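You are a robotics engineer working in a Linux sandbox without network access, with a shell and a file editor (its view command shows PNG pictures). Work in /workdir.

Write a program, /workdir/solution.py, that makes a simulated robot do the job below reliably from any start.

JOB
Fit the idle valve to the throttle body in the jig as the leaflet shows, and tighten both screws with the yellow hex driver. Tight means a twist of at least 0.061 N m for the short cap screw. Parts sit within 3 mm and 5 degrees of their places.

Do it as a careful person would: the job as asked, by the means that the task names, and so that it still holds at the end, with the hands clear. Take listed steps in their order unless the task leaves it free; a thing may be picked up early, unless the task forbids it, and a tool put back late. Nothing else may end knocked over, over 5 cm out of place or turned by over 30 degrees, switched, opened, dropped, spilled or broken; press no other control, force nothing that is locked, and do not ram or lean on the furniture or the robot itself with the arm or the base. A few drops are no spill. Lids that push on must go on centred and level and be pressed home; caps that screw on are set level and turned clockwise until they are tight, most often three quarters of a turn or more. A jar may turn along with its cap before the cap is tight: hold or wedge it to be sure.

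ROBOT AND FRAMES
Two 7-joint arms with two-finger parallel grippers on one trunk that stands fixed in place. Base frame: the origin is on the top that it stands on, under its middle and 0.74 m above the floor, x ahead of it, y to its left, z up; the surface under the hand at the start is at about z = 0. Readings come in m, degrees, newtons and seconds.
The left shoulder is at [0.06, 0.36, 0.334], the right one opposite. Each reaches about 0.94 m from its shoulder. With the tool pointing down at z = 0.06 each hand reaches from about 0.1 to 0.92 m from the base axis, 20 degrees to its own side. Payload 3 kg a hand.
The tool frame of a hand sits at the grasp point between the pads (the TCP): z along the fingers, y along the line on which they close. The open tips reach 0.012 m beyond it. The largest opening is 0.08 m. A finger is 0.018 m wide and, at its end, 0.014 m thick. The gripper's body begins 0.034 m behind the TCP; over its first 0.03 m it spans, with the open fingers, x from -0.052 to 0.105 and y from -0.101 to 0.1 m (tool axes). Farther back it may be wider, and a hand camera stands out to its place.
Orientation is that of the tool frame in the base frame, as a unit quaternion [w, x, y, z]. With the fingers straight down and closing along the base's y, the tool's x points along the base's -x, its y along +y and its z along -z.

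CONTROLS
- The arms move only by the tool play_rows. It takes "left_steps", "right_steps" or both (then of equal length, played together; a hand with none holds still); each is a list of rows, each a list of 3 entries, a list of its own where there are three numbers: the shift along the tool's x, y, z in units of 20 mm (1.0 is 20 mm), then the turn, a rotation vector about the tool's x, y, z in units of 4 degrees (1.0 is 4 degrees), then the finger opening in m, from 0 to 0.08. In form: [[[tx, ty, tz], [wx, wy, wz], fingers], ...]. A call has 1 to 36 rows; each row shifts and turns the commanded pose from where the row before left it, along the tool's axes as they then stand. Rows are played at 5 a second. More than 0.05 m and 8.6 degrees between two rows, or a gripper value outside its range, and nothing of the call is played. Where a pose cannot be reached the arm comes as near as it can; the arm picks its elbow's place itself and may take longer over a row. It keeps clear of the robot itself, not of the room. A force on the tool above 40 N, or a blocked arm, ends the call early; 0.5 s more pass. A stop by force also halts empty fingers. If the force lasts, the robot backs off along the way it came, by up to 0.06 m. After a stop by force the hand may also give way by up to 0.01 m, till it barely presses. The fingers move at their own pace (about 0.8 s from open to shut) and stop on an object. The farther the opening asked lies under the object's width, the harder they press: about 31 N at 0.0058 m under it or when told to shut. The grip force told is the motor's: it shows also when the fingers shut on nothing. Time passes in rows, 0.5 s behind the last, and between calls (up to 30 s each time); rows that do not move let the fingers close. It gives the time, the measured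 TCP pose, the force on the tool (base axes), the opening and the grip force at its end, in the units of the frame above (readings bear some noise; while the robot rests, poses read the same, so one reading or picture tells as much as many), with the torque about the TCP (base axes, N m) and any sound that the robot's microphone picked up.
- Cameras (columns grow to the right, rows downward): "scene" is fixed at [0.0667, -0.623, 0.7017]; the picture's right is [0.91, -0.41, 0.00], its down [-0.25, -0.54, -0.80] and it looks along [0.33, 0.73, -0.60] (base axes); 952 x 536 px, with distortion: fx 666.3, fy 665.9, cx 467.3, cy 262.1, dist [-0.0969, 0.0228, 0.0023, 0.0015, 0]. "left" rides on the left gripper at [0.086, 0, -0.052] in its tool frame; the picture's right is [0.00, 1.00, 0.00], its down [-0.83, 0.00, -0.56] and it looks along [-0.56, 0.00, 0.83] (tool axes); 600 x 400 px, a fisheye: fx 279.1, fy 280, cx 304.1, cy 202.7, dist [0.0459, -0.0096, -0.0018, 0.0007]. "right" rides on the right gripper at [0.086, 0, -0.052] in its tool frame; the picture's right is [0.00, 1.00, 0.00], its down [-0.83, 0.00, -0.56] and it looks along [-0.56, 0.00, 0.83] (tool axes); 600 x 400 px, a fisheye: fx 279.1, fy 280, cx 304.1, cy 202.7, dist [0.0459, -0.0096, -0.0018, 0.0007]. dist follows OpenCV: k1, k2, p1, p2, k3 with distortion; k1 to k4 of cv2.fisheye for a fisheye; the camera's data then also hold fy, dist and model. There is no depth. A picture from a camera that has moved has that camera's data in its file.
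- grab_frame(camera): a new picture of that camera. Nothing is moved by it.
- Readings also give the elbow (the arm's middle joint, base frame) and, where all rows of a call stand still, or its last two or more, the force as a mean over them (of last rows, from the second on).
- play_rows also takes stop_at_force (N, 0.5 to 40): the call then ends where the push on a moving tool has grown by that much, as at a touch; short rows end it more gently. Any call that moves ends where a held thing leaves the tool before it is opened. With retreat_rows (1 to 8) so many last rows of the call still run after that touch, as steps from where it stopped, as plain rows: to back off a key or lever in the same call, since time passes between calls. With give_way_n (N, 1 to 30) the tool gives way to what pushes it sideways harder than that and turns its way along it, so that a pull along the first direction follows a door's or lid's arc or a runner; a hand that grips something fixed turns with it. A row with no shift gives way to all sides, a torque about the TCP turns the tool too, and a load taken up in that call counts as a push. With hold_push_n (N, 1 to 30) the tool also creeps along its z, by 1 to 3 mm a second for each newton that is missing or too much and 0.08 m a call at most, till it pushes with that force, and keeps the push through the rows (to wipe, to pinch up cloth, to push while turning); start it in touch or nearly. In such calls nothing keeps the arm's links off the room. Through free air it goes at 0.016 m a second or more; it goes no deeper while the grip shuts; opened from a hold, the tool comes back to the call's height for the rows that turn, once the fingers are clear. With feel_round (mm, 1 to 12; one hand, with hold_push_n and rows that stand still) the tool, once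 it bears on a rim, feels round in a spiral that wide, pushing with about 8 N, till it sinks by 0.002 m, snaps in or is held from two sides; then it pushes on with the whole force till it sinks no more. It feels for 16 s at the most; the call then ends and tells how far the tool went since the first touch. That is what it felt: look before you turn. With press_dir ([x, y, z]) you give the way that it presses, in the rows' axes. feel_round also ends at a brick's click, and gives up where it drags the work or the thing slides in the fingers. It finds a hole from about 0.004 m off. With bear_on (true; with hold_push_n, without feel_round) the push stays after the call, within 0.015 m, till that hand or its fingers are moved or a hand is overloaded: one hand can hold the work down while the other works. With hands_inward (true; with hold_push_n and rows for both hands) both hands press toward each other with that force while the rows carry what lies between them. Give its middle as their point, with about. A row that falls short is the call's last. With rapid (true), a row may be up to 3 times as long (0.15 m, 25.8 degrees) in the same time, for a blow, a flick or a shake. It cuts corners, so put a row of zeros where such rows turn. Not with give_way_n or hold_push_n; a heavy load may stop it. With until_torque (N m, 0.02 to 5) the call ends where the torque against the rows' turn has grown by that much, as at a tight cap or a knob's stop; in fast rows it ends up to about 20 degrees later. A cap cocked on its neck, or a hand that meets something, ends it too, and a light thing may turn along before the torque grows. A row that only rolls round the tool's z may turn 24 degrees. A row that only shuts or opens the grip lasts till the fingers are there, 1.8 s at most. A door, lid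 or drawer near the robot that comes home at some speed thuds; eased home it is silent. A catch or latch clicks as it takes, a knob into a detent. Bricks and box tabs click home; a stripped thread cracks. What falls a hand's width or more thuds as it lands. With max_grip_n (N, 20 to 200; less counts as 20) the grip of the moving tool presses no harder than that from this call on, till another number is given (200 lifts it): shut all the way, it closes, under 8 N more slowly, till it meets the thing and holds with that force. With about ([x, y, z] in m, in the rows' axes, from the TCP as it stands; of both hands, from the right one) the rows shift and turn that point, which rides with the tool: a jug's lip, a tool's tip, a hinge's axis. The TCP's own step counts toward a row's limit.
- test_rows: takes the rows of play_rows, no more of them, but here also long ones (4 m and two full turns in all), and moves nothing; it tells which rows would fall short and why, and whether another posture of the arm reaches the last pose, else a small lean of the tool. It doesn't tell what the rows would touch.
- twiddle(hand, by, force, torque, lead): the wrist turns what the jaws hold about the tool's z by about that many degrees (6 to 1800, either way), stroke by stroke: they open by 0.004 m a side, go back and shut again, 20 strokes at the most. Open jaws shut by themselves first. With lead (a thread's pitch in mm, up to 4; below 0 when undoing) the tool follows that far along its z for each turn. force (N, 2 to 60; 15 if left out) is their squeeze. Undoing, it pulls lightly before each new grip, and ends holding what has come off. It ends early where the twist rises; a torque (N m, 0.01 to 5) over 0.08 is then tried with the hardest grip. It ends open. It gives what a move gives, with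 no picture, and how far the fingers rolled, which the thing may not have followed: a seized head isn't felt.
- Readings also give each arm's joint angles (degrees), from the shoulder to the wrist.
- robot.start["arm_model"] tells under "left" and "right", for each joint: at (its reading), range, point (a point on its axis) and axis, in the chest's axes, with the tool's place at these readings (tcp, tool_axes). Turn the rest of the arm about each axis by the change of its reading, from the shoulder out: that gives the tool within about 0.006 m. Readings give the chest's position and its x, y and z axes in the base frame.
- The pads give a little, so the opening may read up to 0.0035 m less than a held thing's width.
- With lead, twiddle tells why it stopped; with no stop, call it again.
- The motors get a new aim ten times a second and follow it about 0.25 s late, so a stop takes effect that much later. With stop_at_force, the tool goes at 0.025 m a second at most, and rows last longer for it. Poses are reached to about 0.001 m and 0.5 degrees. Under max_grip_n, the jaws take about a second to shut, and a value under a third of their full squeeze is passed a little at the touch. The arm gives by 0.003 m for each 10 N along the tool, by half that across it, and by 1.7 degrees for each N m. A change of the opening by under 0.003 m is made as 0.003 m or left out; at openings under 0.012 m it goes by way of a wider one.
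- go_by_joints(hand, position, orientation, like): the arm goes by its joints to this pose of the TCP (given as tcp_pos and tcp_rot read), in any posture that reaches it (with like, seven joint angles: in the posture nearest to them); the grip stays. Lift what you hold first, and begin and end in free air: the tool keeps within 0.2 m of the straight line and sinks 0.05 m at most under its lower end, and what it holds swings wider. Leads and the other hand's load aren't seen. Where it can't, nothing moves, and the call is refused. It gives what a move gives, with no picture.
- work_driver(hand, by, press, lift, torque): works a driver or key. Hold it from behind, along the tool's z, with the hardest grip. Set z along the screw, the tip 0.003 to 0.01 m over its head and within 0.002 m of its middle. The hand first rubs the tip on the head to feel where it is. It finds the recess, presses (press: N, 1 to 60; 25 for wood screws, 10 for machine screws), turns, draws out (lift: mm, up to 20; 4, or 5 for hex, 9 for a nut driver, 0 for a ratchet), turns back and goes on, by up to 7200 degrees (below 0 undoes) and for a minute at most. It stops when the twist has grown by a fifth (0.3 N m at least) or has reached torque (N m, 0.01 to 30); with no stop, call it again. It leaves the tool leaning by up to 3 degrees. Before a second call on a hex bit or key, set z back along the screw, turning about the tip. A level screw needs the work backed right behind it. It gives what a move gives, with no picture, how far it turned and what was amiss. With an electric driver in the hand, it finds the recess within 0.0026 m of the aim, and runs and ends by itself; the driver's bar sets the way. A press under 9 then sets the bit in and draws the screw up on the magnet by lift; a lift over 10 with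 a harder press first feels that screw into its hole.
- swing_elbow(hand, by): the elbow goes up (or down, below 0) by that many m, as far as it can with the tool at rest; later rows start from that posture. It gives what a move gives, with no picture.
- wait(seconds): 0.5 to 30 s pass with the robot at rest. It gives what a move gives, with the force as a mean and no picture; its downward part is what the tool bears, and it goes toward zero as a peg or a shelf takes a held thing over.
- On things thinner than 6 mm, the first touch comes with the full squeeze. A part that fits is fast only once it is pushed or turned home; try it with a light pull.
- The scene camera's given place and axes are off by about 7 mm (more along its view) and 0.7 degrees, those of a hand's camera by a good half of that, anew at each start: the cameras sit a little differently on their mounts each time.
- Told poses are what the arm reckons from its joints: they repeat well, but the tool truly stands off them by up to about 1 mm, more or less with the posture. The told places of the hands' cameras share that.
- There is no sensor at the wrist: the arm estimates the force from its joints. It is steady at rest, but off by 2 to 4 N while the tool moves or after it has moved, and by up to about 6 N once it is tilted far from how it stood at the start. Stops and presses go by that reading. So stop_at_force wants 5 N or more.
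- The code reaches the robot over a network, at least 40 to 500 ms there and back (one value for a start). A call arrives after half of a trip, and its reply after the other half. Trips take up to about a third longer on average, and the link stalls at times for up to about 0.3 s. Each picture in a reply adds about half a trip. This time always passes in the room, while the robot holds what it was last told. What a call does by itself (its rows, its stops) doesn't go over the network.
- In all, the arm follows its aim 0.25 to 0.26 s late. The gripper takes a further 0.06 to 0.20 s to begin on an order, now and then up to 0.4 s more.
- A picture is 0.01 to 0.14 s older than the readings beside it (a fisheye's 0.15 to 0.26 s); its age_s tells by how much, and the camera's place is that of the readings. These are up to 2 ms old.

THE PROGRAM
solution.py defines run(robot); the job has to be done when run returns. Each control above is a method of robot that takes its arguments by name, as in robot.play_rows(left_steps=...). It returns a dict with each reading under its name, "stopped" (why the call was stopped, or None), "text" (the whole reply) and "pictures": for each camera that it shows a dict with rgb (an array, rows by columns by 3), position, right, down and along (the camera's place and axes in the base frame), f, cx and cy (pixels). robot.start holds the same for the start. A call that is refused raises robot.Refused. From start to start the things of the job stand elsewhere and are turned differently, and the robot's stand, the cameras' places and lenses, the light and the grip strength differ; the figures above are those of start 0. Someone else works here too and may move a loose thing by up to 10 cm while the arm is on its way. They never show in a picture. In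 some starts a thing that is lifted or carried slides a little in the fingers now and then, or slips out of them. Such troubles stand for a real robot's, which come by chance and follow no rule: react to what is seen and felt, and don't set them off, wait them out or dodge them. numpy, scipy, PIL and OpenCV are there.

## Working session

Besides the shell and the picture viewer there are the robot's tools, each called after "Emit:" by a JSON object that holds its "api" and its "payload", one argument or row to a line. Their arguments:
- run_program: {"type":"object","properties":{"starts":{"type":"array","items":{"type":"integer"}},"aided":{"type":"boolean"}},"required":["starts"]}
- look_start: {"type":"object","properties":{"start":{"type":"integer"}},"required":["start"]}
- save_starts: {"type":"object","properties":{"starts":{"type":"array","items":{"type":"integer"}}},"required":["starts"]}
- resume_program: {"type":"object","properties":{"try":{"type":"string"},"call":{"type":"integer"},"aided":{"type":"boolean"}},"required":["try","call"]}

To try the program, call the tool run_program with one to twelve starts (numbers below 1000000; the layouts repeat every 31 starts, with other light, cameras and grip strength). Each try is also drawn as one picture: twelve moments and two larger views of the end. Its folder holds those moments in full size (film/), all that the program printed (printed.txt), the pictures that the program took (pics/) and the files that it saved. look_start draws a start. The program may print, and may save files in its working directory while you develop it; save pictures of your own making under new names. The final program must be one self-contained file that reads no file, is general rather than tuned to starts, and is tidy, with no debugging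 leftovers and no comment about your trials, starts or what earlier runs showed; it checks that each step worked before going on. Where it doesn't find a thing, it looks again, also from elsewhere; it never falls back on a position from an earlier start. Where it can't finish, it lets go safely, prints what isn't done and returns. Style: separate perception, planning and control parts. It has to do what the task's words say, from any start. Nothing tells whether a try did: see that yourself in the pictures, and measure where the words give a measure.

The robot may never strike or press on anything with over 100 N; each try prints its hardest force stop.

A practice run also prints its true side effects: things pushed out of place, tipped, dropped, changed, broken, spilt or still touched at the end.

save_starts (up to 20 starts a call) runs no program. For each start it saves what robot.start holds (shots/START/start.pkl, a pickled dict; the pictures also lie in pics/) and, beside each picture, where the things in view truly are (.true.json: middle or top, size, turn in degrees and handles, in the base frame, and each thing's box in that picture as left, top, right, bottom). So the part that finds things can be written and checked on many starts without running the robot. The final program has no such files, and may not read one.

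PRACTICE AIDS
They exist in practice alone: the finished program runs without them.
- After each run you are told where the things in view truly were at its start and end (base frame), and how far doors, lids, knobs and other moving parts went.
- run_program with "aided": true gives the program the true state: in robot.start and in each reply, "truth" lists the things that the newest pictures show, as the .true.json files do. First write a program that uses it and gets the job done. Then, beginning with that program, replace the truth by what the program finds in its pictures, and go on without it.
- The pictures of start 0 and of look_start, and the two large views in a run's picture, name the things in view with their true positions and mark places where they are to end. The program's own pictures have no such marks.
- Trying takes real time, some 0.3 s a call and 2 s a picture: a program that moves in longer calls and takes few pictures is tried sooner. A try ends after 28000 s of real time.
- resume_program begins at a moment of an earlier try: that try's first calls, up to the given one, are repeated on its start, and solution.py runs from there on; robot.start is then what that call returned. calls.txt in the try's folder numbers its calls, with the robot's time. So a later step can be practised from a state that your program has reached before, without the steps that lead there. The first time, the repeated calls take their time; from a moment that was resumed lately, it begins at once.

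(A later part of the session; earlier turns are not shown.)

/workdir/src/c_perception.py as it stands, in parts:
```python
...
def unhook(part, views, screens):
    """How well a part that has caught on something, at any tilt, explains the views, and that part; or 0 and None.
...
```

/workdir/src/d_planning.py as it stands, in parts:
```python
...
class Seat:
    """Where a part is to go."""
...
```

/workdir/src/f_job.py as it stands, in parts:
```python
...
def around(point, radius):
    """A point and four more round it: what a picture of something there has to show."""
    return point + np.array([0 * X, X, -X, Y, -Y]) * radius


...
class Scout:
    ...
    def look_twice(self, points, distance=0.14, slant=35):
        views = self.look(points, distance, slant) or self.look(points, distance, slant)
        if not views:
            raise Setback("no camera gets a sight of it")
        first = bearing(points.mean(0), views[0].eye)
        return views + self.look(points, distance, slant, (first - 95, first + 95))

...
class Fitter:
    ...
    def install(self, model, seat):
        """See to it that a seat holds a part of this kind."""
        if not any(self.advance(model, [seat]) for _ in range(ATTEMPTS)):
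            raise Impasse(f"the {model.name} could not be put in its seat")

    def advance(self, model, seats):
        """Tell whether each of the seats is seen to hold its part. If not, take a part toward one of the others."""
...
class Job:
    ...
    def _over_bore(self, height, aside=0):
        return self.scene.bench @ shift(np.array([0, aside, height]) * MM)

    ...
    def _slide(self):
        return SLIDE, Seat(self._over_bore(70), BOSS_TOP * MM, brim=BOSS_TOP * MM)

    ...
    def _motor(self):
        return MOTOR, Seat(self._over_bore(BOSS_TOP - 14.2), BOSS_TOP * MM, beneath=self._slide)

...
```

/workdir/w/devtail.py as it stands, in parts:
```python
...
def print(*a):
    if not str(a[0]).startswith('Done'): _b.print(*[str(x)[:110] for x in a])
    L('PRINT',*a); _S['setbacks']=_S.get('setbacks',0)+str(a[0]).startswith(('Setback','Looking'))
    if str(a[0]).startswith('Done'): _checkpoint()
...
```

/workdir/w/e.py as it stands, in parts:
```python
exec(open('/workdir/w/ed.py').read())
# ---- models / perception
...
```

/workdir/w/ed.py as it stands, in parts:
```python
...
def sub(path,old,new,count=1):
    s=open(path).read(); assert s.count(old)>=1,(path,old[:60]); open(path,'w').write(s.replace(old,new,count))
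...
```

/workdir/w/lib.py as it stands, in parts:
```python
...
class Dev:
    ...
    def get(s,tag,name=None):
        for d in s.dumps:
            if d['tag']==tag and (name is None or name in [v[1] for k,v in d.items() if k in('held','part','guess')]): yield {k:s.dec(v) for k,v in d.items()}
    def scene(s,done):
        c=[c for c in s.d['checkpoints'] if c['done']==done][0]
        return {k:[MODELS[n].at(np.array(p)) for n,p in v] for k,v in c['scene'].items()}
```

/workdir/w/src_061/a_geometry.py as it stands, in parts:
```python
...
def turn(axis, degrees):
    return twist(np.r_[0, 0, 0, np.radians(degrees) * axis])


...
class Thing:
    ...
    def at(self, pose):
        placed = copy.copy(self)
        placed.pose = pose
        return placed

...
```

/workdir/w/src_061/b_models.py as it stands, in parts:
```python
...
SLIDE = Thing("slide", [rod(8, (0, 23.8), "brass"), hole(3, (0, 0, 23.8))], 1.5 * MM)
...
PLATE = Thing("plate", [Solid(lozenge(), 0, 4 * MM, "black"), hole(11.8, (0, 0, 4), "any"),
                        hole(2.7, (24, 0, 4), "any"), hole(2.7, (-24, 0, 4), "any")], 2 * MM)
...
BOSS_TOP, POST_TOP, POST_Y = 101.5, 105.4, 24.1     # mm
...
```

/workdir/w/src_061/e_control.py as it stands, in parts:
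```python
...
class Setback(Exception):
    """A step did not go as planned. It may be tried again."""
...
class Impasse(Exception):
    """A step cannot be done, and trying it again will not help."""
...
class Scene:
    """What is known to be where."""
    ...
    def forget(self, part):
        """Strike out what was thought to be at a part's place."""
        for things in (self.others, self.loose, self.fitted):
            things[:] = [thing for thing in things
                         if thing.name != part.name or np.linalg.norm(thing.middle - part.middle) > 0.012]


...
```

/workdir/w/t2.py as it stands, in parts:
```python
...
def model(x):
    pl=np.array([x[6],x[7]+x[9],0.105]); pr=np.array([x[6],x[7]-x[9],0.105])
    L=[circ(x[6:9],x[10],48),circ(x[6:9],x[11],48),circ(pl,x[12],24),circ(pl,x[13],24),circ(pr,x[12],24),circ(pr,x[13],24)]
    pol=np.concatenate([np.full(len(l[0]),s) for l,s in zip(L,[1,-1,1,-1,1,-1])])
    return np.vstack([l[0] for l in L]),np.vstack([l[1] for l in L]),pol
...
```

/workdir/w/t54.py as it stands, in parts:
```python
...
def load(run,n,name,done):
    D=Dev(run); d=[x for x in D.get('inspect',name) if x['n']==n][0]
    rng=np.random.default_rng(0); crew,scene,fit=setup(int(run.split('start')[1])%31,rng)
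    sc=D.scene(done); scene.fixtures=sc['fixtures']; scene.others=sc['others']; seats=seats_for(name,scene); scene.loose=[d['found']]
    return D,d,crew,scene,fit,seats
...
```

```bash
cd /workdir/w; cat > t72.py <<'EOF'
# unhook on empty seats
from lib import *
n=0
for run in sorted(os.path.basename(os.path.dirname(f)) for f in glob.glob('/workdir/runs/04[57]*/dev.pkl')):
    try: D=Dev(run); fx=D.scene(1)['fixtures']
    except Exception as e: continue
    B=fx[0].pose
    sc=Scene(); 
    for d in D.get('seated','motor'):
        th=d['things']; t0=time.time()
        plate=[p for k in range(3,8) for c in D.d['checkpoints'] if c['done']==k for nme,p in c['scene']['fitted'] if nme=='plate']
        if not plate: continue
        s,g=unhook(PLATE.at(np.array(plate[0])),d['views'],th+[d['found']])
        print(run,'plate on bare motor',round(s,2),'%.1fs'%(time.time()-t0)); break
EOF
grep -n "class Scene" -A12 ../src/e_control.py | head -30; sed -i 's/    sc=Scene(); //' t72.py; timeout 550 python3 t72.py 2>&1 | tail -20
```

```text
169:class Scene:
170-    """What is known to be where."""
171-
172-    def __init__(self):
173-        self.fixtures = []      # the jig and the holders
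174-        self.others = []        # the leaflet and the driver in its stand
175-        self.loose = []         # parts as they were last seen lying about, the surest first
176-        self.fitted = []
177-        self.unknown = [UNSEEN]
178-
179-    @property
180-    def bench(self):
181-        return self.fixtures[0].pose
045_start102 plate on bare motor 0 0.8s
045_start46 plate on bare motor 0 0.8s
045_start50 plate on bare motor 0 0.8s
045_start51 plate on bare motor 0 0.8s
045_start56 plate on bare motor 0 0.8s
045_start59 plate on bare motor 0 0.8s
045_start83 plate on bare motor 0 0.8s
047_start31 plate on bare motor 0 0.8s
047_start35 plate on bare motor 0 0.8s
047_start38 plate on bare motor 0 0.8s
047_start41 plate on bare motor 0 0.8s
047_start43 plate on bare motor 0 0.8s
047_start44 plate on bare motor 0 0.8s
047_start49 plate on bare motor 0 0.8s
047_start78 plate on bare motor 0 0.9s
```

```bash
cd /workdir; sed -n 267,620p src/f_job.py
```

```text
# ======================================================================================
# The job: fitting the parts
# ======================================================================================

ATTEMPTS = 20
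HOVER = 0.012           # how far over its seat's mouth a held part is measured


def ring(radius, count=6, first=0):
    """Level shifts round a circle."""
    return [radius * MM * heading(first + 360 * k / count) for k in range(count)]


class Fitter:
    """Takes parts from where they lie to their seats."""

    def __init__(self, crew, scout):
        self.crew, self.scout, self.scene, self.planner = crew, scout, crew.scene, crew.planner
        self.picked = None      # the tool's pose at the last pick
        self.stand = None       # the driver's seat
        self.used = []          # the seats in which there may be a part
        self.dead_ends = []     # parts as they lay where they could not be fitted from

    def install(self, model, seat):
        """See to it that a seat holds a part of this kind."""
        if not any(self.advance(model, [seat]) for _ in range(ATTEMPTS)):
            raise Impasse(f"the {model.name} could not be put in its seat")

    def advance(self, model, seats):
        """Tell whether each of the seats is seen to hold its part. If not, take a part toward one of the others."""
        try:
            empty, stuck = self._review(model, seats)
            if not empty:
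                return True
            part = stuck or self.scout.find(model)
            plan = self.plan(part, NECKS[model.name], empty)
            if not plan or self.planner.chains[plan.pick.side].failed(plan.pick.posture) > 1.5:
                plan = self._plan_to_free(part) or plan
            if not plan:
                self._drag(part)
                return False
            arm = self.pick(part, plan)
            if model is DRIVER and plan.seats is empty:
                self._show(arm)
            self.place(arm, *self.choose_seat(arm, plan.seats))
        except Setback as setback:
            print(f"Setback with the {model.name}: {setback}")
            self.recover()
        return False

    def _review(self, model, seats):
        """The seats that do not hold their part, and a part that is stuck at one of them, if there is one.

        Whatever has knocked a part off its seat may have taken the one beneath along, so that one is seen to.
        """
        empty, stuck = [], None
        for seat in seats:
            used = any(apart(seat.pose, other.pose) < MM for other in self.used)
            part = used and self.scout.at_seat(model, seat)
            if part and seat.holds(part):
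                self.scene.enter(seat.home(part))
                continue
            empty.append(seat)
            if part:
                print(f"The {model.name} is not home in its seat.")
                self.scene.loose.insert(0, part)
                stuck = part
            elif used and seat.beneath:
                self.install(*seat.beneath)
        return empty, stuck

    def _obstacles(self, arm, part):
        return [thing for thing in self.crew.obstacles(arm.side, alone=True) if thing is not part]

    def plan(self, part, necks, seats):
        floors = floors_of(part, self.scene.furniture)
        plans = [self.planner.transfer(arm.hand, part, necks, floors, seats, self._obstacles(arm, part))
                 for arm in self.crew.arms.values()]
        return min(filter(None, plans), key=lambda plan: plan.cost, default=None)

    def _plan_to_free(self, part):
        """A plan that lays a part on the open table, because it cannot be fitted from the way it rests; or None."""
        arms, plan = self.crew.nearest(part.middle), None
        things = self._obstacles(arms[0], part)
        shunned = [thing for thing in self.dead_ends if thing.name == part.name]
        self.dead_ends.append(part.at(part.pose))
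        if part.pose[2, 2] < -0.9 and part.name in OVERTURNING:
            lying = spare_seats(part.at(part.pose @ turn(Y, 60)), self.planner.chains[arms[0].side].shoulder,
                                self.scene.bench, things + shunned, spins=range(0, 360, 180))
            plan = self.plan(part, OVERTURNING[part.name], lying)
        if not plan:
            picks = self.planner.rough_picks(part, floors_of(part, self.scene.furniture)[0], things)
            plans = [self.planner.rescue(arm.hand, part, picks, self.scene.bench, self._obstacles(arm, part), shunned)
                     for arm in arms]
            plan = min(filter(None, plans), key=lambda plan: plan.cost, default=None)
        if plan:
            print(f"Moving the {part.name} to the open table first.")
        return plan

    def _drag(self, part):
        """Draw a part that the fingers cannot get round out of its corner with their tips."""
        ways = [self.planner.dragging(arm.hand, part, self._obstacles(arm, part)) for arm in self.crew.arms.values()]
        way = min(filter(None, ways), key=lambda way: way.cost, default=None)
        if not way or part.middle[2] > BOSS_TOP * MM / 2:
            self.scene.forget(part)
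            raise Setback("no hand gets at it")
        print(f"Drawing the {part.name} out of its corner.")
        arm, (above, touch, end) = self.crew.arms[way.side], way.poses
        arm.grip(0)
        self.crew.go_alone(way)
        pull = shift(end[:3, 3] - touch[:3, 3])
        try:
            arm.feel(raised(touch, 0.012), force=8, pace=4 * MM)
            arm.feel(raised(touch, -4 * MM))
            arm.wipe(pull @ arm.aim, force=5)
            part.pose = pull @ part.pose
        finally:
            arm.rise_to(above[2, 3])
            arm.grip(0.03)

    def pick(self, part, plan):
        arm, (above, end) = self.crew.arms[plan.pick.side], plan.pick.poses
        arm.grip(plan.opening)
        self.crew.go_alone(plan.pick)
        try:
            arm.feel(backed(end, plan.way, KNEE), force=10, pace=5 * MM)
            end = shift(0.7 * self.scout.last_look(arm, part)) @ end
            self._grasp(arm, part, plan, end)
        except Setback:
            self.planner.chains[arm.side].distrust(plan.pick.posture)
            arm.load = None
            arm.grip(plan.opening)
            raise
        finally:
            knee = backed(end, plan.way, KNEE)
            if arm.aim[2, 3] < knee[2, 3] - 3 * MM:
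                arm.move(knee, pace=8 * MM)
            arm.rise_to(above[2, 3])
        if arm.gap < plan.widths[0] - MM:
            raise Setback("it has shifted in the fingers")
        return arm

    def _grasp(self, arm, part, plan, end):
        arm.move(backed(end, plan.way, KNEE - 5 * MM))
        if (arm.feel(backed(end, plan.way, 0.012), force=8, pace=4 * MM) > 5 * MM
                or arm.feel(end, force=8, pace=2 * MM) > 1.8 * MM):
            raise Setback("the fingers met something on their way down")
        self._centre(arm, plan.aside)
        arm.grip(0)
        if arm.gap < 2 * MM:
            self.scout.mirages.append(part)
        if not plan.widths[0] < arm.gap < plan.widths[1]:
            raise Setback(f"the fingers closed to {arm.gap / MM:.1f} mm")
        self.picked, arm.load = end, part.at(plan.grip)
        self.scene.forget(part)
        arm.move(backed(end, plan.way, 0.015), pace=5 * MM)

    @staticmethod
    def _centre(arm, aside):
        """Push a part to the middle between the fingers, bit by bit. A closing finger would send it rolling."""
        end, step = arm.aim, SHOVE - 1.5 * MM
        for _ in range(int(abs(aside) / step)):
            arm.feel(shoved(end, aside), force=8)
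            arm.move(end, pace=2 * MM)
            arm.grip(max(arm.opening - 2 * step, 0.013))

    def choose_seat(self, arm, seats):
        placing = self.planner.placing(arm.hand, arm.load.pose, arm.gap + MM, seats, self._obstacles(arm, None))
        if not placing:
            raise Setback("the hand does not get to the seat")
        return placing

    def _show(self, arm):
        """Measure the held driver beside the jig. At its stand the other camera may get no sight of it."""
        spots = [self.scene.bench @ shift(0.07 * heading(way) + 0.11 * Z) for way in (90, 180, 270)]
        seat, way = self.choose_seat(arm, [Seat(spot, spot[2, 3]) for spot in spots])
        self.crew.go_alone(way)
        self.scout.post_watcher(arm, seat.pose[:3, 3], way.poses)
        arm.feel(way.poses[1], force=8, pace=4 * MM)
        self.scout.gauge(arm, 1.0)
        arm.rise_to(way.poses[0][2, 3])

    def place(self, arm, seat, way):
        self.crew.go_alone(way)
        try:
            if seat.guided:
                self.used.append(seat)
                self.scout.post_watcher(arm, seat.axis(seat.mouth + HOVER), way.poses)
                self._insert(arm, seat)
            elif arm.feel(raised(way.poses[1], 0.015), pace=5 * MM) < 2 * MM:
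                arm.feel(way.poses[1])
            if not seat.guided:
                self.scene.loose.insert(0, arm.load.at(way.poses[1] @ arm.load.pose))
            on_edge = arm.load.name == "plate" and arm.gap < 8 * MM
            arm.load = None
            arm.grip(min(max(arm.gap + MM + RELEASE, 0.014), WIDE_OPEN))
            if on_edge:
                arm.feel(arm.aim @ shift(0.014 * Y), pace=2 * MM)      # to tip it over
            arm.move(raised(arm.aim, 0.015), pace=4 * MM)
        except Setback:
            if arm.load:
                self.planner.chains[arm.side].distrust(way.posture)
            raise
        finally:
            arm.rise_to(way.poses[0][2, 3])

    def _insert(self, arm, seat):
        """Line the held part up by sight and lower it by touch; where it catches, lift it and try just beside."""
        def holding_at(point):
            return arm.holding(frame(seat.pose[:3, :3], point))

        hover = seat.mouth + HOVER
        for doubt, nudges in ((1.2, ring(0, 2)), (1.0, ring(0, 1) + ring(1.1)), (1.0, ring(0, 1) + ring(2.2, 10))):
            arm.feel(holding_at(seat.axis(hover)), force=8, pace=4 * MM)
            self.scout.gauge(arm, doubt)
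            release = seat.release(arm.load.pose)[2, 3]
            if self.planner.hand_room([holding_at(seat.axis(release + MM))], arm.gap, self.scene.solid)[0] < 0:
                raise Setback("it has shifted too far in the fingers")
            arm.move(holding_at(seat.axis(arm.held.pose[2, 3])), pace=2 * MM)
            caught, pressing = seat.mouth + MM, 2 * MM if release < seat.pose[2, 3] + 0.1 * MM else 0
            for nudge in nudges:
                arm.feel(holding_at(seat.axis(caught) + 2 * MM * Z + nudge), force=8, pace=3 * MM)
                arm.feel(raised(arm.aim, release - pressing - arm.held.pose[2, 3]))
                caught = arm.held.pose[2, 3]
                if caught < release + 1.8 * MM:
                    return
                arm.move(raised(arm.aim, 2 * MM))
            arm.rise_to(arm.aim[2, 3] + hover - arm.held.pose[2, 3])
        raise Setback("it did not go in")

    def _way_back(self, arm, attempt):
        """Where a held thing can be put down: the driver in its stand, a part on the table as it was taken.

        Late attempts put the driver on the table too, and the last one holds the hand upright for it.
        """
        tool = self.picked if attempt < 4 else aligned(-Z, self.picked[:3, 3], self.picked[:3, 0])
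        taken = arm.load.at(tool @ arm.load.pose)
        if attempt > 2 or taken.name != "driver":
            return spare_seats(taken, self.planner.chains[arm.side].shoulder, self.scene.bench,
                               self._obstacles(arm, None), tool)
        if taken.pose[2, 2] < 0.9:
            return [self.stand]
        pose = aligned(Z, self.stand.pose[:3, 3], taken.pose[:3, 0])
        return [replace(self.stand, pose=pose, spins=range(1)),
                replace(self.stand, pose=pose, spins=range(-20, 21, 10), cost=9), replace(self.stand, cost=20)]

    def recover(self):
        """Put down what is held, and take both hands out of the way."""
        for arm, attempt in itertools.product(self.crew.arms.values(), range(5)):
            if arm.load:
                try:
                    self.crew.park(self.crew.other(arm.side).side)
                    self.place(arm, *self.choose_seat(arm, self._way_back(arm, attempt)))
                except Setback as setback:
                    print(f"Setback in putting it down: {setback}")
        self.crew.park_both()
        if any(arm.load for arm in self.crew.arms.values()):
            raise Impasse("what is held could not be put down")


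# ======================================================================================
# The job: tightening the screws
# ======================================================================================

class Tightener:
    """Turns a screw with the held driver, stroke by stroke, until it is tight.

    The tool points straight down. Its yaw counts clockwise from where the wrist is wound right back.
    """

    STROKE = 240            # degrees: four flats of the hexagon, so that the key fits again after it
    PLAY = 4                # degrees between the key and the recess
    RECESS = 3 * MM
    LAST_YAW = 312          # the wrist's end stop is a little farther on
    STOP_TORQUE, PROOF_TORQUE = 0.3, 0.25

    def __init__(self, fitter, arm, screw):
        self.fitter, self.scout, self.arm, self.screw = fitter, fitter.scout, arm, screw
        self.head = self.seat_on(screw).pose[:3, 3]     # the middle of its top
        self.bias = 0 * X       # by how much the arm's reckoning is off at this place
        self.wound = None       # the tool's axes at no yaw
        self.nudge, self.yaw = 0 * X, 0     # with which the key last went in
        self.torque = 0.0       # that the screw was last found to bear

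    @staticmethod
    def seat_on(screw):
        top = apply(screw.pose, SCREW.bounds[1][2] * Z)
        return Seat(shift(top), top[2])

    @property
    def depth(self):
        """How far the key's tip is below the top of the head."""
        return self.head[2] - self.arm.held.pose[2, 3]

    @property
    def turned(self):
        """The yaw of the tool's aim."""
        across, along = self.arm.aim[:3, 0] @ self.wound[:, 1::-1]
        return (np.degrees(np.arctan2(across, along)) + 10) % 360 - 10

    def _over_head(self, height, yaw, nudge=0 * X):
        place = self.head + height * Z + nudge - self.bias
        return frame(self.wound, place) @ turn(Z, yaw) @ shift(-self.arm.load.pose[:3, 3])

    def _lifted(self, height):
        """The aim, raised so that the key's tip is at least that far over the head."""
        tip = (self.arm.aim @ self.arm.load.pose)[2, 3]
        return raised(self.arm.aim, max(0, self.head[2] + height - tip))

    def _offset_load(self, vector):
        self.arm.load = self.arm.load.at(inverse(self.arm.pose) @ shift(vector) @ self.arm.held.pose)

    def _gauge(self, doubt=1.2):
        self._offset_load(self.bias)
        self.scout.gauge(self.arm, doubt)
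        self._offset_load(-self.bias)
        if angle(self.arm.load.pose[:3, 2], -Z) > 3.5 or self.arm.load.pose[2, 3] > (WORKING_GRIP.span[1] + 4) * MM:
            raise Setback("the driver has shifted in the fingers")

    def _line_up(self):
        """Wind the wrist back, and measure the key's tip at two opposite yaws."""
        arm, chain = self.arm, self.fitter.planner.chains[self.arm.side]
        clockwise = np.sign(chain.axes[6] @ chain.tool[:3, 2])
        slack = np.degrees(np.abs(arm.hand.posture[6] - (chain.low if clockwise > 0 else chain.high)[6]))
        self.wound = (aligned(-Z, 0 * Z, arm.aim[:3, 0]) @ turn(Z, -slack))[:3, :3]
        arm.roll(180 - slack)
        turns = [self._over_head(height, yaw) for height in (0.045, -0.01) for yaw in range(0, 360, 45)]
        self.scout.post_watcher(arm, self.head + HOVER * Z, turns)
        arm.feel(self._over_head(HOVER, 180), force=8, pace=4 * MM)
        self._gauge()
        tip = arm.load.pose[:3, 3]
        arm.roll(-180)
        self._gauge()
        self.bias = arm.pose[:3, :3] @ (arm.load.pose[:3, 3] - tip) / 2 * [1, 1, 0]
        self._offset_load(-self.bias)

    def _feel_head(self):
        """Find the head's height by a touch on its rim."""
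        outward = 2.6 * MM * unit((self.head - self.fitter.scene.bench[:3, 3]) * [1, 1, 0])
        self.arm.move(self._lifted(4 * MM), self._over_head(4 * MM, self.yaw, outward), pace=3 * MM)
        if self.arm.feel(raised(self.arm.aim, -11 * MM), force=5) < MM:
            raise Setback("the key did not meet the head")
        self.head[2] -= self.depth

    def _enter(self):
        """Dab the key on the head, a little turned or shifted each time, until it sinks into the recess."""
        for count, nudge in enumerate([self.nudge] + ring(0, 1) + ring(0.9) + ring(0, 1) + ring(1.8, 10)):
            if count in (1, 8):
                self.arm.move(self._lifted(HOVER), pace=4 * MM)
                self._gauge(doubt=1.0)
                self._feel_head()
            for turned in (0, 0, 10, -10, 20, -20, 30)[count > 0:]:
                yaw = (self.yaw + turned + 5 * (count % 2)) % 60
                above = self._over_head(3 * MM, yaw, nudge)
```

```bash
cd /workdir; sed -n 620,860p src/f_job.py; sed -n 169,215p src/e_control.py
```

```text
                above = self._over_head(3 * MM, yaw, nudge)
                self.arm.move(self._lifted(3 * MM), above, raised(above, -5.3 * MM), pace=2 * MM)
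                if self.depth > 1.2 * MM:
                    self.nudge, self.yaw = 0.7 * nudge, yaw
                    return
        raise Setback("the key found no recess")

    def _proves_tight(self):
        """Turn on a little and ease off, in turns. The torque reading drifts, so it has to follow twice running."""
        proofs = 0
        for _ in range(min(8, int((self.LAST_YAW - self.turned) / 5))):
            self.arm.roll(9)
            loaded = self.arm.twisting
            self.arm.roll(-4)
            self.torque = loaded - self.arm.twisting
            proofs = proofs + 1 if self.torque >= self.PROOF_TORQUE else 0
            if proofs == 2:
                return True
        return False

    def _stroke(self):
        """Turn the screw by one stroke, and wind back. Tells whether it has come tight instead."""
        arm = self.arm
        stopped = arm.roll(self.STROKE + self.PLAY, hold_push_n=5, until_torque=self.STOP_TORQUE)
        if self.depth > self.RECESS + 2.5 * MM and arm.held.pose[2, 3] < PLATE_TOP + 1.5 * MM:
            raise Setback("the key went down beside the head")
        self.head[2] -= self.depth - self.RECESS * (self.depth > 0.6 * self.RECESS)
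        tight = stopped and self._proves_tight()
        self.yaw = (self.turned - self.PLAY) % 60
        if stopped:
            arm.roll(-self.PLAY)    # a key that still bears on the flanks jams in the recess
        arm.move(self._lifted(4 * MM) @ turn(Z, -3), pace=3 * MM)
        if not tight:
            arm.roll(self.yaw - self.turned)
        return tight

    def tighten(self):
        _, way = self.fitter.choose_seat(self.arm, [self.seat_on(self.screw)])
        self.fitter.crew.go_alone(way)
        try:
            self._line_up()
            self._feel_head()
            for _ in range(24):
                self._enter()
                if self._stroke():
                    break
            else:
                raise Setback("the screw turns without coming tight")
            if self.head[2] > PLATE_TOP + HEAD_HEIGHT + 2 * MM:
                raise Setback("the screw has stuck with its head above the plate")
            print(f"A screw is tight: it bears {self.torque:.2f} N m.")
        finally:
            self.screw.pose = raised(self.screw.pose, self.head[2] - self.seat_on(self.screw).mouth)
            self.arm.rise_to(way.poses[0][2, 3])


# ======================================================================================
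# The job: its steps
# ======================================================================================

class Job:
    STEPS = ["finding the jig", "fitting the slide", "fitting the motor", "fitting the plate", "putting in the screws",
             "tightening the screws", "putting the driver back", "checking the screws"]

    def __init__(self, robot):
        self.scene = Scene()
        self.crew = Crew(Link(robot), self.scene)
        self.scout = Scout(self.crew)
        self.fitter = Fitter(self.crew, self.scout)
        self.posts = [-POST_Y, POST_Y]      # whose screws are not yet tight

    def _over_bore(self, height, aside=0):
        return self.scene.bench @ shift(np.array([0, aside, height]) * MM)

    def find_jig(self):
        for _ in range(4):
            try:
                self.crew.park_both()
                self.scout.find_fixtures()
                self.fitter.stand = Seat(self.scene.bench @ STAND, STAND_TOP, spins=range(0, 360, 60))
                self.fitter.used.append(self.fitter.stand)
                return
            except Setback as setback:
                print(f"Setback with the jig: {setback}")
        raise Impasse("the jig was not found")

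    @property
    def _slide(self):
        return SLIDE, Seat(self._over_bore(70), BOSS_TOP * MM, brim=BOSS_TOP * MM)

    @property
    def _motor(self):
        return MOTOR, Seat(self._over_bore(BOSS_TOP - 14.2), BOSS_TOP * MM, beneath=self._slide)

    def fit_slide(self):
        self.fitter.install(*self._slide)

    def fit_motor(self):
        self.fitter.install(*self._motor)

    def fit_plate(self):
        pose = self._over_bore(POST_TOP) @ turn(Z, 90)
        self.fitter.install(PLATE, Seat(pose, (BOSS_TOP + 45.6) * MM, spins=range(0, 360, 180), beneath=self._motor))

    def _screw_seat(self, post):
        plate = self.scene.seated("plate", self.scene.bench[:3, 3])
        return Seat(self._over_bore(97.5, post), PLATE_TOP, PLATE_TOP, entry=plate, sink=5 * MM)

    def put_in_screws(self):
        """The plate and the screws lie loose as yet, so all of them are looked at again after each try."""
        for _ in range(2 * ATTEMPTS):
            if self.fitter.advance(SCREW, [self._screw_seat(post) for post in self.posts]):
                return
            self.fit_plate()
        raise Impasse("the screws could not be put in")

    def _next_screw(self):
        return self.scene.seated("screw", self._over_bore(POST_TOP, self.posts[0])[:3, 3])

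    def _take_driver(self):
        self.fitter.install(DRIVER, self.fitter.stand)
        driver = self.scene.seated("driver", self.fitter.stand.pose[:3, 3])
        plan = self.fitter.plan(driver, [WORKING_GRIP], [Tightener.seat_on(self._next_screw())])
        if not plan:
            raise Setback("no hand gets at the driver")
        return self.fitter.pick(driver, plan)

    def tighten_screws(self):
        for _ in range(ATTEMPTS):
            try:
                arm = self._take_driver()
                while self.posts:
                    Tightener(self.fitter, arm, self._next_screw()).tighten()
                    self.posts.pop(0)
                return
            except Setback as setback:
                print(f"Setback with the driver: {setback}")
                self.put_driver_back()
                self.fit_plate()
                self.put_in_screws()
        raise Impasse("a screw could not be tightened")

    def put_driver_back(self):
        self.fitter.recover()
        self.fitter.install(DRIVER, self.fitter.stand)

    def _seen_down(self, post):
        for _ in range(2):
            with contextlib.suppress(Setback):
                screw = self.scout.at_seat(SCREW, self._screw_seat(post))
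                if screw:
                    self.scene.enter(screw)
                    gap = Tightener.seat_on(screw).mouth - HEAD_HEIGHT - PLATE_TOP
                    if gap < 2 * MM:
                        print(f"A screw's head is seen on the plate, to within {abs(gap) / MM:.1f} mm.")
                        return True
        return False

    def check_screws(self):
        """Look whether both heads are down on the plate, and go over a screw whose head is not."""
        for rounds_left in (2, 1, 0):
            self.posts = [post for post in (-POST_Y, POST_Y) if not self._seen_down(post)]
            if not self.posts:
                return
            if rounds_left:
                self.put_in_screws()
                self.tighten_screws()
                self.put_driver_back()
        raise Impasse("a screw was not seen to be down")

    def run(self):
        actions = [self.find_jig, self.fit_slide, self.fit_motor, self.fit_plate, self.put_in_screws,
                   self.tighten_screws, self.put_driver_back, self.check_screws]
        for count, action in enumerate(actions):
            try:
                action()
            except Impasse as impasse:
                print(f"Giving up: {impasse}. Not done: {', '.join(self.STEPS[count:])}.")
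                break
            print(f"Done: {self.STEPS[count]}.")
        self.crew.park_both()


def run(robot):
    Job(robot).run()
class Scene:
    """What is known to be where."""

    def __init__(self):
        self.fixtures = []      # the jig and the holders
        self.others = []        # the leaflet and the driver in its stand
        self.loose = []         # parts as they were last seen lying about, the surest first
        self.fitted = []
        self.unknown = [UNSEEN]

    @property
    def bench(self):
        return self.fixtures[0].pose

    @property
    def furniture(self):
        """What a part may come to rest on."""
        return self.fixtures + self.others[:1]

    @property
    def solid(self):
        return self.fixtures + self.others + self.fitted + self.loose

    def enter(self, part):
        """Enter a part that is in its seat."""
        self.forget(part)
        (self.others if part.name == "driver" else self.fitted).append(part)

    def seated(self, name, point):
        """The part of this name whose seat is nearest to a point."""
        return min((thing for thing in self.others + self.fitted if thing.name == name),
                   key=lambda thing: np.linalg.norm(thing.middle - point))

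    def forget(self, part):
        """Strike out what was thought to be at a part's place."""
        for things in (self.others, self.loose, self.fitted):
            things[:] = [thing for thing in things
                         if thing.name != part.name or np.linalg.norm(thing.middle - part.middle) > 0.012]


class Crew:
    """Both arms, led round all that is known. One works while the other is parked or looks on."""

    def __init__(self, link, scene):
        self.link, self.scene, self.planner = link, scene, Planner(link.readings)
        self.arms = {side: Arm(link, side) for side in SIDES}
        self.trunk = [MAST] + [chain.pedestal for chain in self.planner.chains.values()]
```

```bash
cd /workdir; sed -n 1,224p src/f_job.py; cat w/mkresume.py; cat build.sh
```

```text
# ======================================================================================
# The job: finding the parts
# ======================================================================================

def around(point, radius):
    """A point and four more round it: what a picture of something there has to show."""
    return point + np.array([0 * X, X, -X, Y, -Y]) * radius


def bearing(point, toward):
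    return np.degrees(np.arctan2(*(toward - point)[1::-1]))


class Scout:
    """Takes the hands' cameras to where they see things, and enters in the scene what they show."""

    COUNTS = ((PLATE, 1), (MOTOR, 1), (SLIDE, 1), (SCREW, 2))
    CONVINCING = {"slide": 0.33, "motor": 0.25, "plate": 0.3, "screw": 0.19, "driver": 0.25}
    SEATED = 0.27

    def __init__(self, crew):
        self.crew, self.scene, self.planner = crew, crew.scene, crew.planner
        self.mounts = {side: np.eye(4) for side in SIDES}
        self.gains = {}
        self.surveys = 0
        self.misses = 0         # searches running that have found nothing
        self.mirages = []       # leads that a close look or a grip did not bear out
        self.backdrop = None    # what the watching camera saw before the held part came into its view

    def snap(self, arm):
        screens = [fingers(round(arm.gap, 3)).at(arm.pose), *self.crew.trunk,
                   *self.planner.bulk(replace(self.crew.other(arm.side).hand, load=None))]
        picture = self.crew.link.picture(arm.side)
        if arm.side not in self.gains:
            self.gains[arm.side] = white_balance(picture["rgb"])
        return View(picture, arm.side, self.mounts[arm.side], self.gains[arm.side], screens)

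    def look(self, points, distance, slant, bearings=(), arms=None):
        """A list with one view of the points, or with none if no arm gets a sight of them."""
        target, choices = points.mean(0), []
        screens = [thing for thing in self.scene.solid if thing.name == "jig" or thing.distance(points, 1).min() > MM]
        for arm in arms or self.crew.nearest(target):
            if all(choice.cost > 5 for choice in choices):
                choices += filter(None, [self.planner.viewpoint(
                    arm.hand, points, *eyes_round(target, distance, slant, bearings),
                    self.crew.obstacles(arm.side, alone=True), screens + self.crew.trunk)])
        for choice in sorted(choices, key=lambda choice: choice.cost):
            with contextlib.suppress(Setback):
                self.crew.go_alone(choice)
                return [self.snap(self.crew.arms[choice.side])]
        return []

    def look_twice(self, points, distance=0.14, slant=35):
        views = self.look(points, distance, slant) or self.look(points, distance, slant)
        if not views:
            raise Setback("no camera gets a sight of it")
        first = bearing(points.mean(0), views[0].eye)
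        return views + self.look(points, distance, slant, (first - 95, first + 95))

    def _overview(self):
        """Views of the whole table from above, each time from other places."""
        views, stray = [], 0.04 * min(self.surveys, 1) * heading(130 * self.surveys)
        self.surveys += 1
        for arm, ys in zip(self.crew.arms.values(), ((0.25, 0.12, 0.0), (-0.42, -0.3, -0.18))):
            for y, rolls in zip(ys, ((0, 180), (90, -90), (0, 180))):
                eye = np.array([0.27, y, 0.41]) + stray
                poses = np.array([looking(eye, eye * [1, 1, 0] + 0.03 * X, roll) for roll in rolls])
                things = self.crew.obstacles(arm.side, alone=True)
                costs = np.where(self.planner.hand_room(poses, arm.gap, things, fine=False) > 5 * MM, 0, np.inf)
                choice = self.planner.choose(arm.hand, poses[:, None], costs, things)
                if choice:
                    self.crew.go_alone(choice)
                    views.append(self.snap(arm))
        return views

    def _round_the_jig(self):
        top = around(apply(self.scene.bench, 0.107 * Z), 0.022)
        return [view for arm, way in zip(self.crew.arms.values(), (1, -1))
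                for distance, slant, toward in ((0.14, 25, 180), (0.14, 40, 90), (0.22, 45, -120), (0.14, 30, 0))
                for view in self.look(top, distance, slant, [toward * way], [arm])]

    def _low_sweep(self, everywhere):
        """Closer views of the jig's base, or of the whole table too."""
        spots = [(apply(self.scene.bench, 0.075 * heading(way) + 0.02 * Z), [way]) for way in range(0, 360, 90)]
        if everywhere:
            spots += [(spot, [])
                      for spot in grid((0.17, 0.42), self.scene.bench[1, 3] + np.arange(-0.5, 0.6, 0.2), [0.005])
                      if min(thing.distance(spot[None], 1)[0] for thing in self.scene.solid) > 0]
        return [view for spot, ways in spots for view in self.look(around(spot, 0.01), 0.2, 20, ways)]

    def _calibrate(self, views, spans):
        for side, change in calibrate(views, self.scene.fixtures, self.scene.others, spans).items():
            self.mounts[side] = self.mounts[side] @ change

    def find_fixtures(self):
        """Find the jig, the holders and the leaflet, and learn how the cameras sit on their mounts."""
        scene = self.scene
        scene.fixtures, scene.others, scene.unknown = [], [], [UNSEEN]
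        self.mounts, self.gains = {side: np.eye(4) for side in SIDES}, {}
        views = self._overview()
        (score, bench), (other_score, leaflet) = (match_footprint(views, [JIG, HOLDERS], [0]),
                                                  match_footprint(views, [LEAFLET], range(-44, 45, 2)))
        if score < 0.5 or other_score < 0.3:
            raise Setback("the jig or the leaflet was not seen")
        leaflet = LEAFLET.at(leaflet)
        scene.fixtures, scene.others = [JIG.at(bench), HOLDERS.at(bench)], [leaflet]
        self._calibrate(views, (10, 8, 6, 4, 3))
        scene.others.append(DRIVER.at(scene.bench @ STAND))
        scene.unknown = [UNSEEN_PARTS]
        views += self._round_the_jig()
        self._calibrate(views, (16, 14, 12, 10, 8, 6, 5, 4, 3))
        for side in SIDES:
            if agreement([view for view in views if view.side == side], scene.fixtures[0], scene.others) < 0.4:
                raise Setback(f"the {side} camera's pictures do not fit the jig")
        adjust(views, [leaflet], scene.fixtures, [Slack([leaflet], (20, 20, 0), (0, 0, 4))], (8, 5, 3, 2))
        scene.others = [leaflet, DRIVER.at(scene.bench @ STAND)]
        self._take_stock(views)
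        scene.unknown = []

    def _trust(self, model, spots):
        """From 0 to 1, how little each spot has proved a mirage of this kind of part."""
        mirages = np.array([thing.middle for thing in self.mirages if thing.name == model.name]).reshape(-1, 3)
        return 0.4 ** (np.linalg.norm((np.atleast_2d(spots)[:, None] - mirages)[..., :2], axis=2) < 0.014).sum(1)

    def _leads(self, model, count, views):
        """What looks most like a part of this kind, each with its merit, the likeliest first."""
        scene, leads = self.scene, []
        spots, strengths = suspects(model, views, scene.furniture, scene.solid, scene.bench[:2, 3], TABLE_REACH)
        trusts = self._trust(model, spots)
        for k in np.argsort(-strengths * trusts)[:4 * count + 3]:
            score, part = examine(model, spots[k], views, scene.furniture, scene.solid)
            leads.append(((score + 0.15 * strengths[k]) * trusts[k], score * trusts[k], part))
        kept = []
        for _, score, part in sorted(leads, key=lambda lead: -lead[0]):
            if all(np.linalg.norm(part.middle - thing.middle) > 8 * MM
                   for thing in scene.loose + [lead for _, lead in kept]):
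                kept.append((score, part))
        return kept

    def _take_stock(self, views):
        """Enter as loose what looks most like the parts that are not yet in their seats. Gives all leads."""
        scene, leads = self.scene, []
        scene.loose = []
        for view in views:
            view.mark_steel(scene.fixtures + scene.others)
        for model, count in ((DRIVER, 1), *self.COUNTS):
            count -= sum(thing.name == model.name for thing in scene.others + scene.fitted)
            if count > 0:
                found = self._leads(model, count, views)
                scene.loose += [part for score, part in found[:count] if score > 0.4 * self.CONVINCING[model.name]]
                leads += [part for _, part in found]
        return leads

    def find(self, model):
        """A part of this kind that lies about, as seen from close by."""
        leads = [thing for thing in self.scene.loose if self._trust(model, thing.middle) > 0.2]
        for search in (False, True):
            if search:
                print(f"Looking for the {model.name} again.")
                leads = self._take_stock(self._overview() + self._low_sweep(everywhere=self.misses > 1))
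            for lead in [thing for thing in leads if thing.name == model.name][:3]:
                part = self._inspect(model, lead)
                if part:
                    self.misses = 0
                    return part
                self.mirages.append(lead)
        self.misses += 1
        raise (Setback if self.misses < 7 else Impasse)(f"the {model.name} was not found")

    def _look_closely(self, part, target, slant):
        """Two views of a place at which there may be a part, which the hands keep clear of meanwhile."""
        self.scene.forget(part)
        self.scene.loose.append(part)
        try:
            return self.look_twice(around(target, 3 * MM), 0.2 if part.name == "driver" else 0.14, slant)
        finally:
            self.scene.forget(part)

    def _inspect(self, model, lead):
        scene = self.scene
        try:
            views = self._look_closely(lead, lead.middle, 35)
        except Setback:
            return None
        screens = [thing for thing in scene.solid if thing.name != model.name or thing in scene.fitted]
        for view in views:
            view.mark_steel(scene.fixtures + scene.others)
        score, part = identify(model, lead.middle, views, scene.furniture, screens)
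        if score < self.CONVINCING[model.name]:
            return None
        scene.forget(part)
        scene.loose.insert(0, part)
        if model is SLIDE:
            part.pose = self._hole_up(part, views, screens)
        return part

    def _hole_up(self, slide, views, screens):
        """The slide's pose with its z toward the end that has the hole."""
        toward = bearing(0 * Z, slide.pose[:3, 2])
        for way in (toward, toward + 180, toward + 90):
            if abs(hole_seen(slide, views, screens)) < 0.12:
                slant = 60 if abs(slide.pose[2, 2]) < 0.5 else 15
                views = views + self.look(around(slide.middle, 4 * MM), 0.14, slant, [way])
        vote = hole_seen(slide, views, screens)
        if not vote:
            raise Setback("neither end of the slide was seen")
        return slide.pose if vote > 0 else slide.pose @ shift(SLIDE.bounds[1][2] * Z) @ turn(X, 180)

    def last_look(self, arm, part):
        """How far a part lies from where it was thought to be, seen by the hand that is about to take it."""
        views, screens = [self.snap(arm)], [thing for thing in self.scene.solid if thing is not part]
        views[0].mark_steel(self.scene.fixtures)
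        if views[0].sees(part.shell(3 * MM), screens).mean() < 0.5:
            return 0 * Z
        steps = np.arange(-3, 3.1, 0.5) * MM
        seen = best_match([part], views, screens, grid(steps, steps, [0]))[0]
        adjust(views, [seen], screens, [Slack([seen], 1.5, 1)], (3, 2))
        if likeness(seen, views, screens)[0] < 0.6 * self.CONVINCING[part.name]:
            self.scene.forget(part)
            self.mirages.append(part)
            raise Setback(f"the {part.name} is no longer there")
        return (seen.middle - part.middle) * [1, 1, 0]

    def at_seat(self, model, seat):
"""usage: mkresume.py RUN STEPS_DONE -> w/resumetail.py ; prints the call to resume from"""
import sys,pickle
d=pickle.load(open(f'/workdir/runs/{sys.argv[1]}/dev.pkl','rb')); c=[c for c in d['checkpoints'] if c['done']==int(sys.argv[2])][0]
if len(sys.argv)>3: c['n']=int(sys.argv[3])
IN=[int(x) for x in sys.argv[4].split(',') if x] if len(sys.argv)>4 else []      # y signs of screw seats that were used
HACK=open(sys.argv[5]).read() if len(sys.argv)>5 else ''
open('/workdir/w/resumetail.py','w').write(f'''
_C={c!r}
_ARM={d['start']['arm_model']!r}
def _resume(job):
    M={{t.name:t for t in (SLIDE,MOTOR,PLATE,SCREW,DRIVER,JIG,HOLDERS,LEAFLET)}}
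    for k,v in _C['scene'].items(): setattr(job.scene,k,[M[n].at(np.array(p)) for n,p in v])
    job.scene.unknown=[]; job.scout.mounts={{k:np.array(v) for k,v in _C['mounts'].items()}}; job.scout.surveys=1
    job.fitter.stand=Seat(job.scene.bench@STAND,STAND_TOP,spins=range(0,360,60)); _S['done']=_C['done']; _S['n']=_C['n']
    for n in ('find_jig','fit_slide','fit_motor','fit_plate','put_in_screws','tighten_screws')[:_C['done']]: setattr(job,n,lambda n=n:delattr(job,n))
    B=job.scene.bench; job.fitter.used=[job.fitter.stand]+[Seat(t.pose,0) for t in job.scene.fitted]+[Seat(job._over_bore(97.5,y*POST_Y),0) for y in {IN!r}]
    job.scene.others[1:]=[DRIVER.at(B@STAND)] if _C['done']<6 else []
    job.posts=job.posts*(_C['done']<6)
    exec({HACK!r},globals(),dict(job=job))
    _S['done']=0; job.run()
_S['main']=_resume
_oldrun=run
def run(robot):
    robot.start.setdefault('arm_model',_ARM); _oldrun(robot)
''')
print('resume at call',c['n'])
#!/bin/bash
# usage: build.sh [dev]
cd /workdir
python3 - "$@" <<'PY'
import sys
parts=[open(f'src/{n}.py').read().strip('\n') for n in ('a_geometry','b_models','c_perception','d_planning','e_control','f_job')]
s='\n\n\n'.join(parts)+'\n'
for extra in sys.argv[1:]: s+=open(f'w/{extra}tail.py').read()
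open('solution.py','w').write(s); compile(s,'solution.py','exec'); print(len(s.splitlines()),'lines')
PY
```

```bash
cd /workdir; cat w/ed.py; python3 - <<'EOF'
exec(open('/workdir/w/ed.py').read())
sub(F,'''            elif used and seat.beneath:
                self.install(*seat.beneath)
''','''            elif used and seat.beneath:
                below, its_seat = seat.beneath
                if not self.advance(below, [its_seat]):
                    raise Setback(f"the {below.name} beneath it was not seen in its seat")
''')
sub(F,'''        if model is SLIDE:
            views = self.look_twice(around(seat.axis''','''        if model is SLIDE:
            scene.forget(part)
            views = self.look_twice(around(seat.axis''')
EOF
cat > w/hack5.py <<'EOF'
job.fitter.used.append(Seat(job._over_bore(POST_TOP)@turn(Z,90),0))
job.fitter.used+= [job._motor[1], job._slide[1]]
_at=job.scout.at_seat; _n=[0]
def _lie(model,seat,_at=_at,_n=_n):
    r=_at(model,seat); print('at_seat',model.name,r is not None)
    if model.name=='motor' and _n[0]==0:
        _n[0]=1; return None
    return r
job.scout.at_seat=_lie
def _stop(): raise Impasse('test over')
job.put_in_screws=_stop
EOF
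python3 w/mkresume.py 047_start35 3; python3 - <<'EOF'
import pickle
d=pickle.load(open('/workdir/runs/047_start35/dev.pkl','rb')); print([(c['done'],c['n']) for c in d['checkpoints']])
EOF
```

```text
G,M,C,D,E,F=[f'/workdir/src/{n}.py' for n in ('a_geometry','b_models','c_perception','d_planning','e_control','f_job')]; T='/workdir/w/devtail.py'
def sub(path,old,new,count=1):
    s=open(path).read(); assert s.count(old)>=1,(path,old[:60]); open(path,'w').write(s.replace(old,new,count))
def between(path,a,b,new):
    s=open(path).read(); i=s.index(a); j=s.index(b,i) if b else len(s); open(path,'w').write(s[:i]+new+s[j:])
resume at call 131
[(1, 50), (2, 88), (3, 131), (4, 176), (5, 304), (6, 452), (7, 487)]
```

```bash
cd /workdir; python3 w/mkresume.py 047_start35 3 131 '' w/hack5.py; ./build.sh dev resume
```

```text
resume at call 131
2746 lines
```

Emit:
{"api": "resume_program", "payload": {
  "try": "047_start35",
  "call": 131
}}

```text
start 35: the program ran to its end; ended at 631 s after 204 calls; force stops 1, the hardest at 60 N; side effects: none; picture: runs/083_start35/film.png
truly, at the start (base frame, m): valve slide middle [0.141, -0.079, 0.012], turned -89.0 degrees; stepper motor middle [0.234, -0.129, 0.03], turned -142.0 degrees; retaining plate middle [0.24, 0.025, 0.016], turned -90.0 degrees; short cap screw middle [0.161, -0.213, 0.003], turned 119.0 degrees; short cap screw middle [0.198, -0.068, 0.003], turned 153.0 degrees; small hex driver middle [0.35, -0.435, 0.08], turned -90.0 degrees; idle valve leaflet middle [0.519, -0.114, 0.133], turned -88.0 degrees
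truly, at the end (base frame, m): stepper motor middle [0.31, -0.175, 0.117], turned -99.0 degrees; retaining plate middle [0.311, -0.175, 0.107], turned -90.0 degrees; short cap screw middle [0.161, -0.213, 0.003], turned 119.0 degrees; short cap screw middle [0.198, -0.068, 0.003], turned 153.0 degrees; small hex driver middle [0.35, -0.435, 0.08], turned -90.0 degrees
at_seat plate False
at_seat motor True
at_seat slide False
Looking for the slide again.
Setback with the slide: the slide was not found
Setback with the motor: the slide beneath it was not seen in its seat
Setback with the plate: the motor beneath it was not seen in its seat
at_seat plate False
at_seat motor False
at_seat slide True
Looking for the motor again.
Setback with the plate: the motor beneath it was not seen in its seat
at_seat plate False
at_seat motor True
at_seat plate True
Giving up: test over. Not done: putting in the screws, tightening the screws, putting the driver back, checkin
steps 4 calls 335 pics 54 t 631 real 587
```

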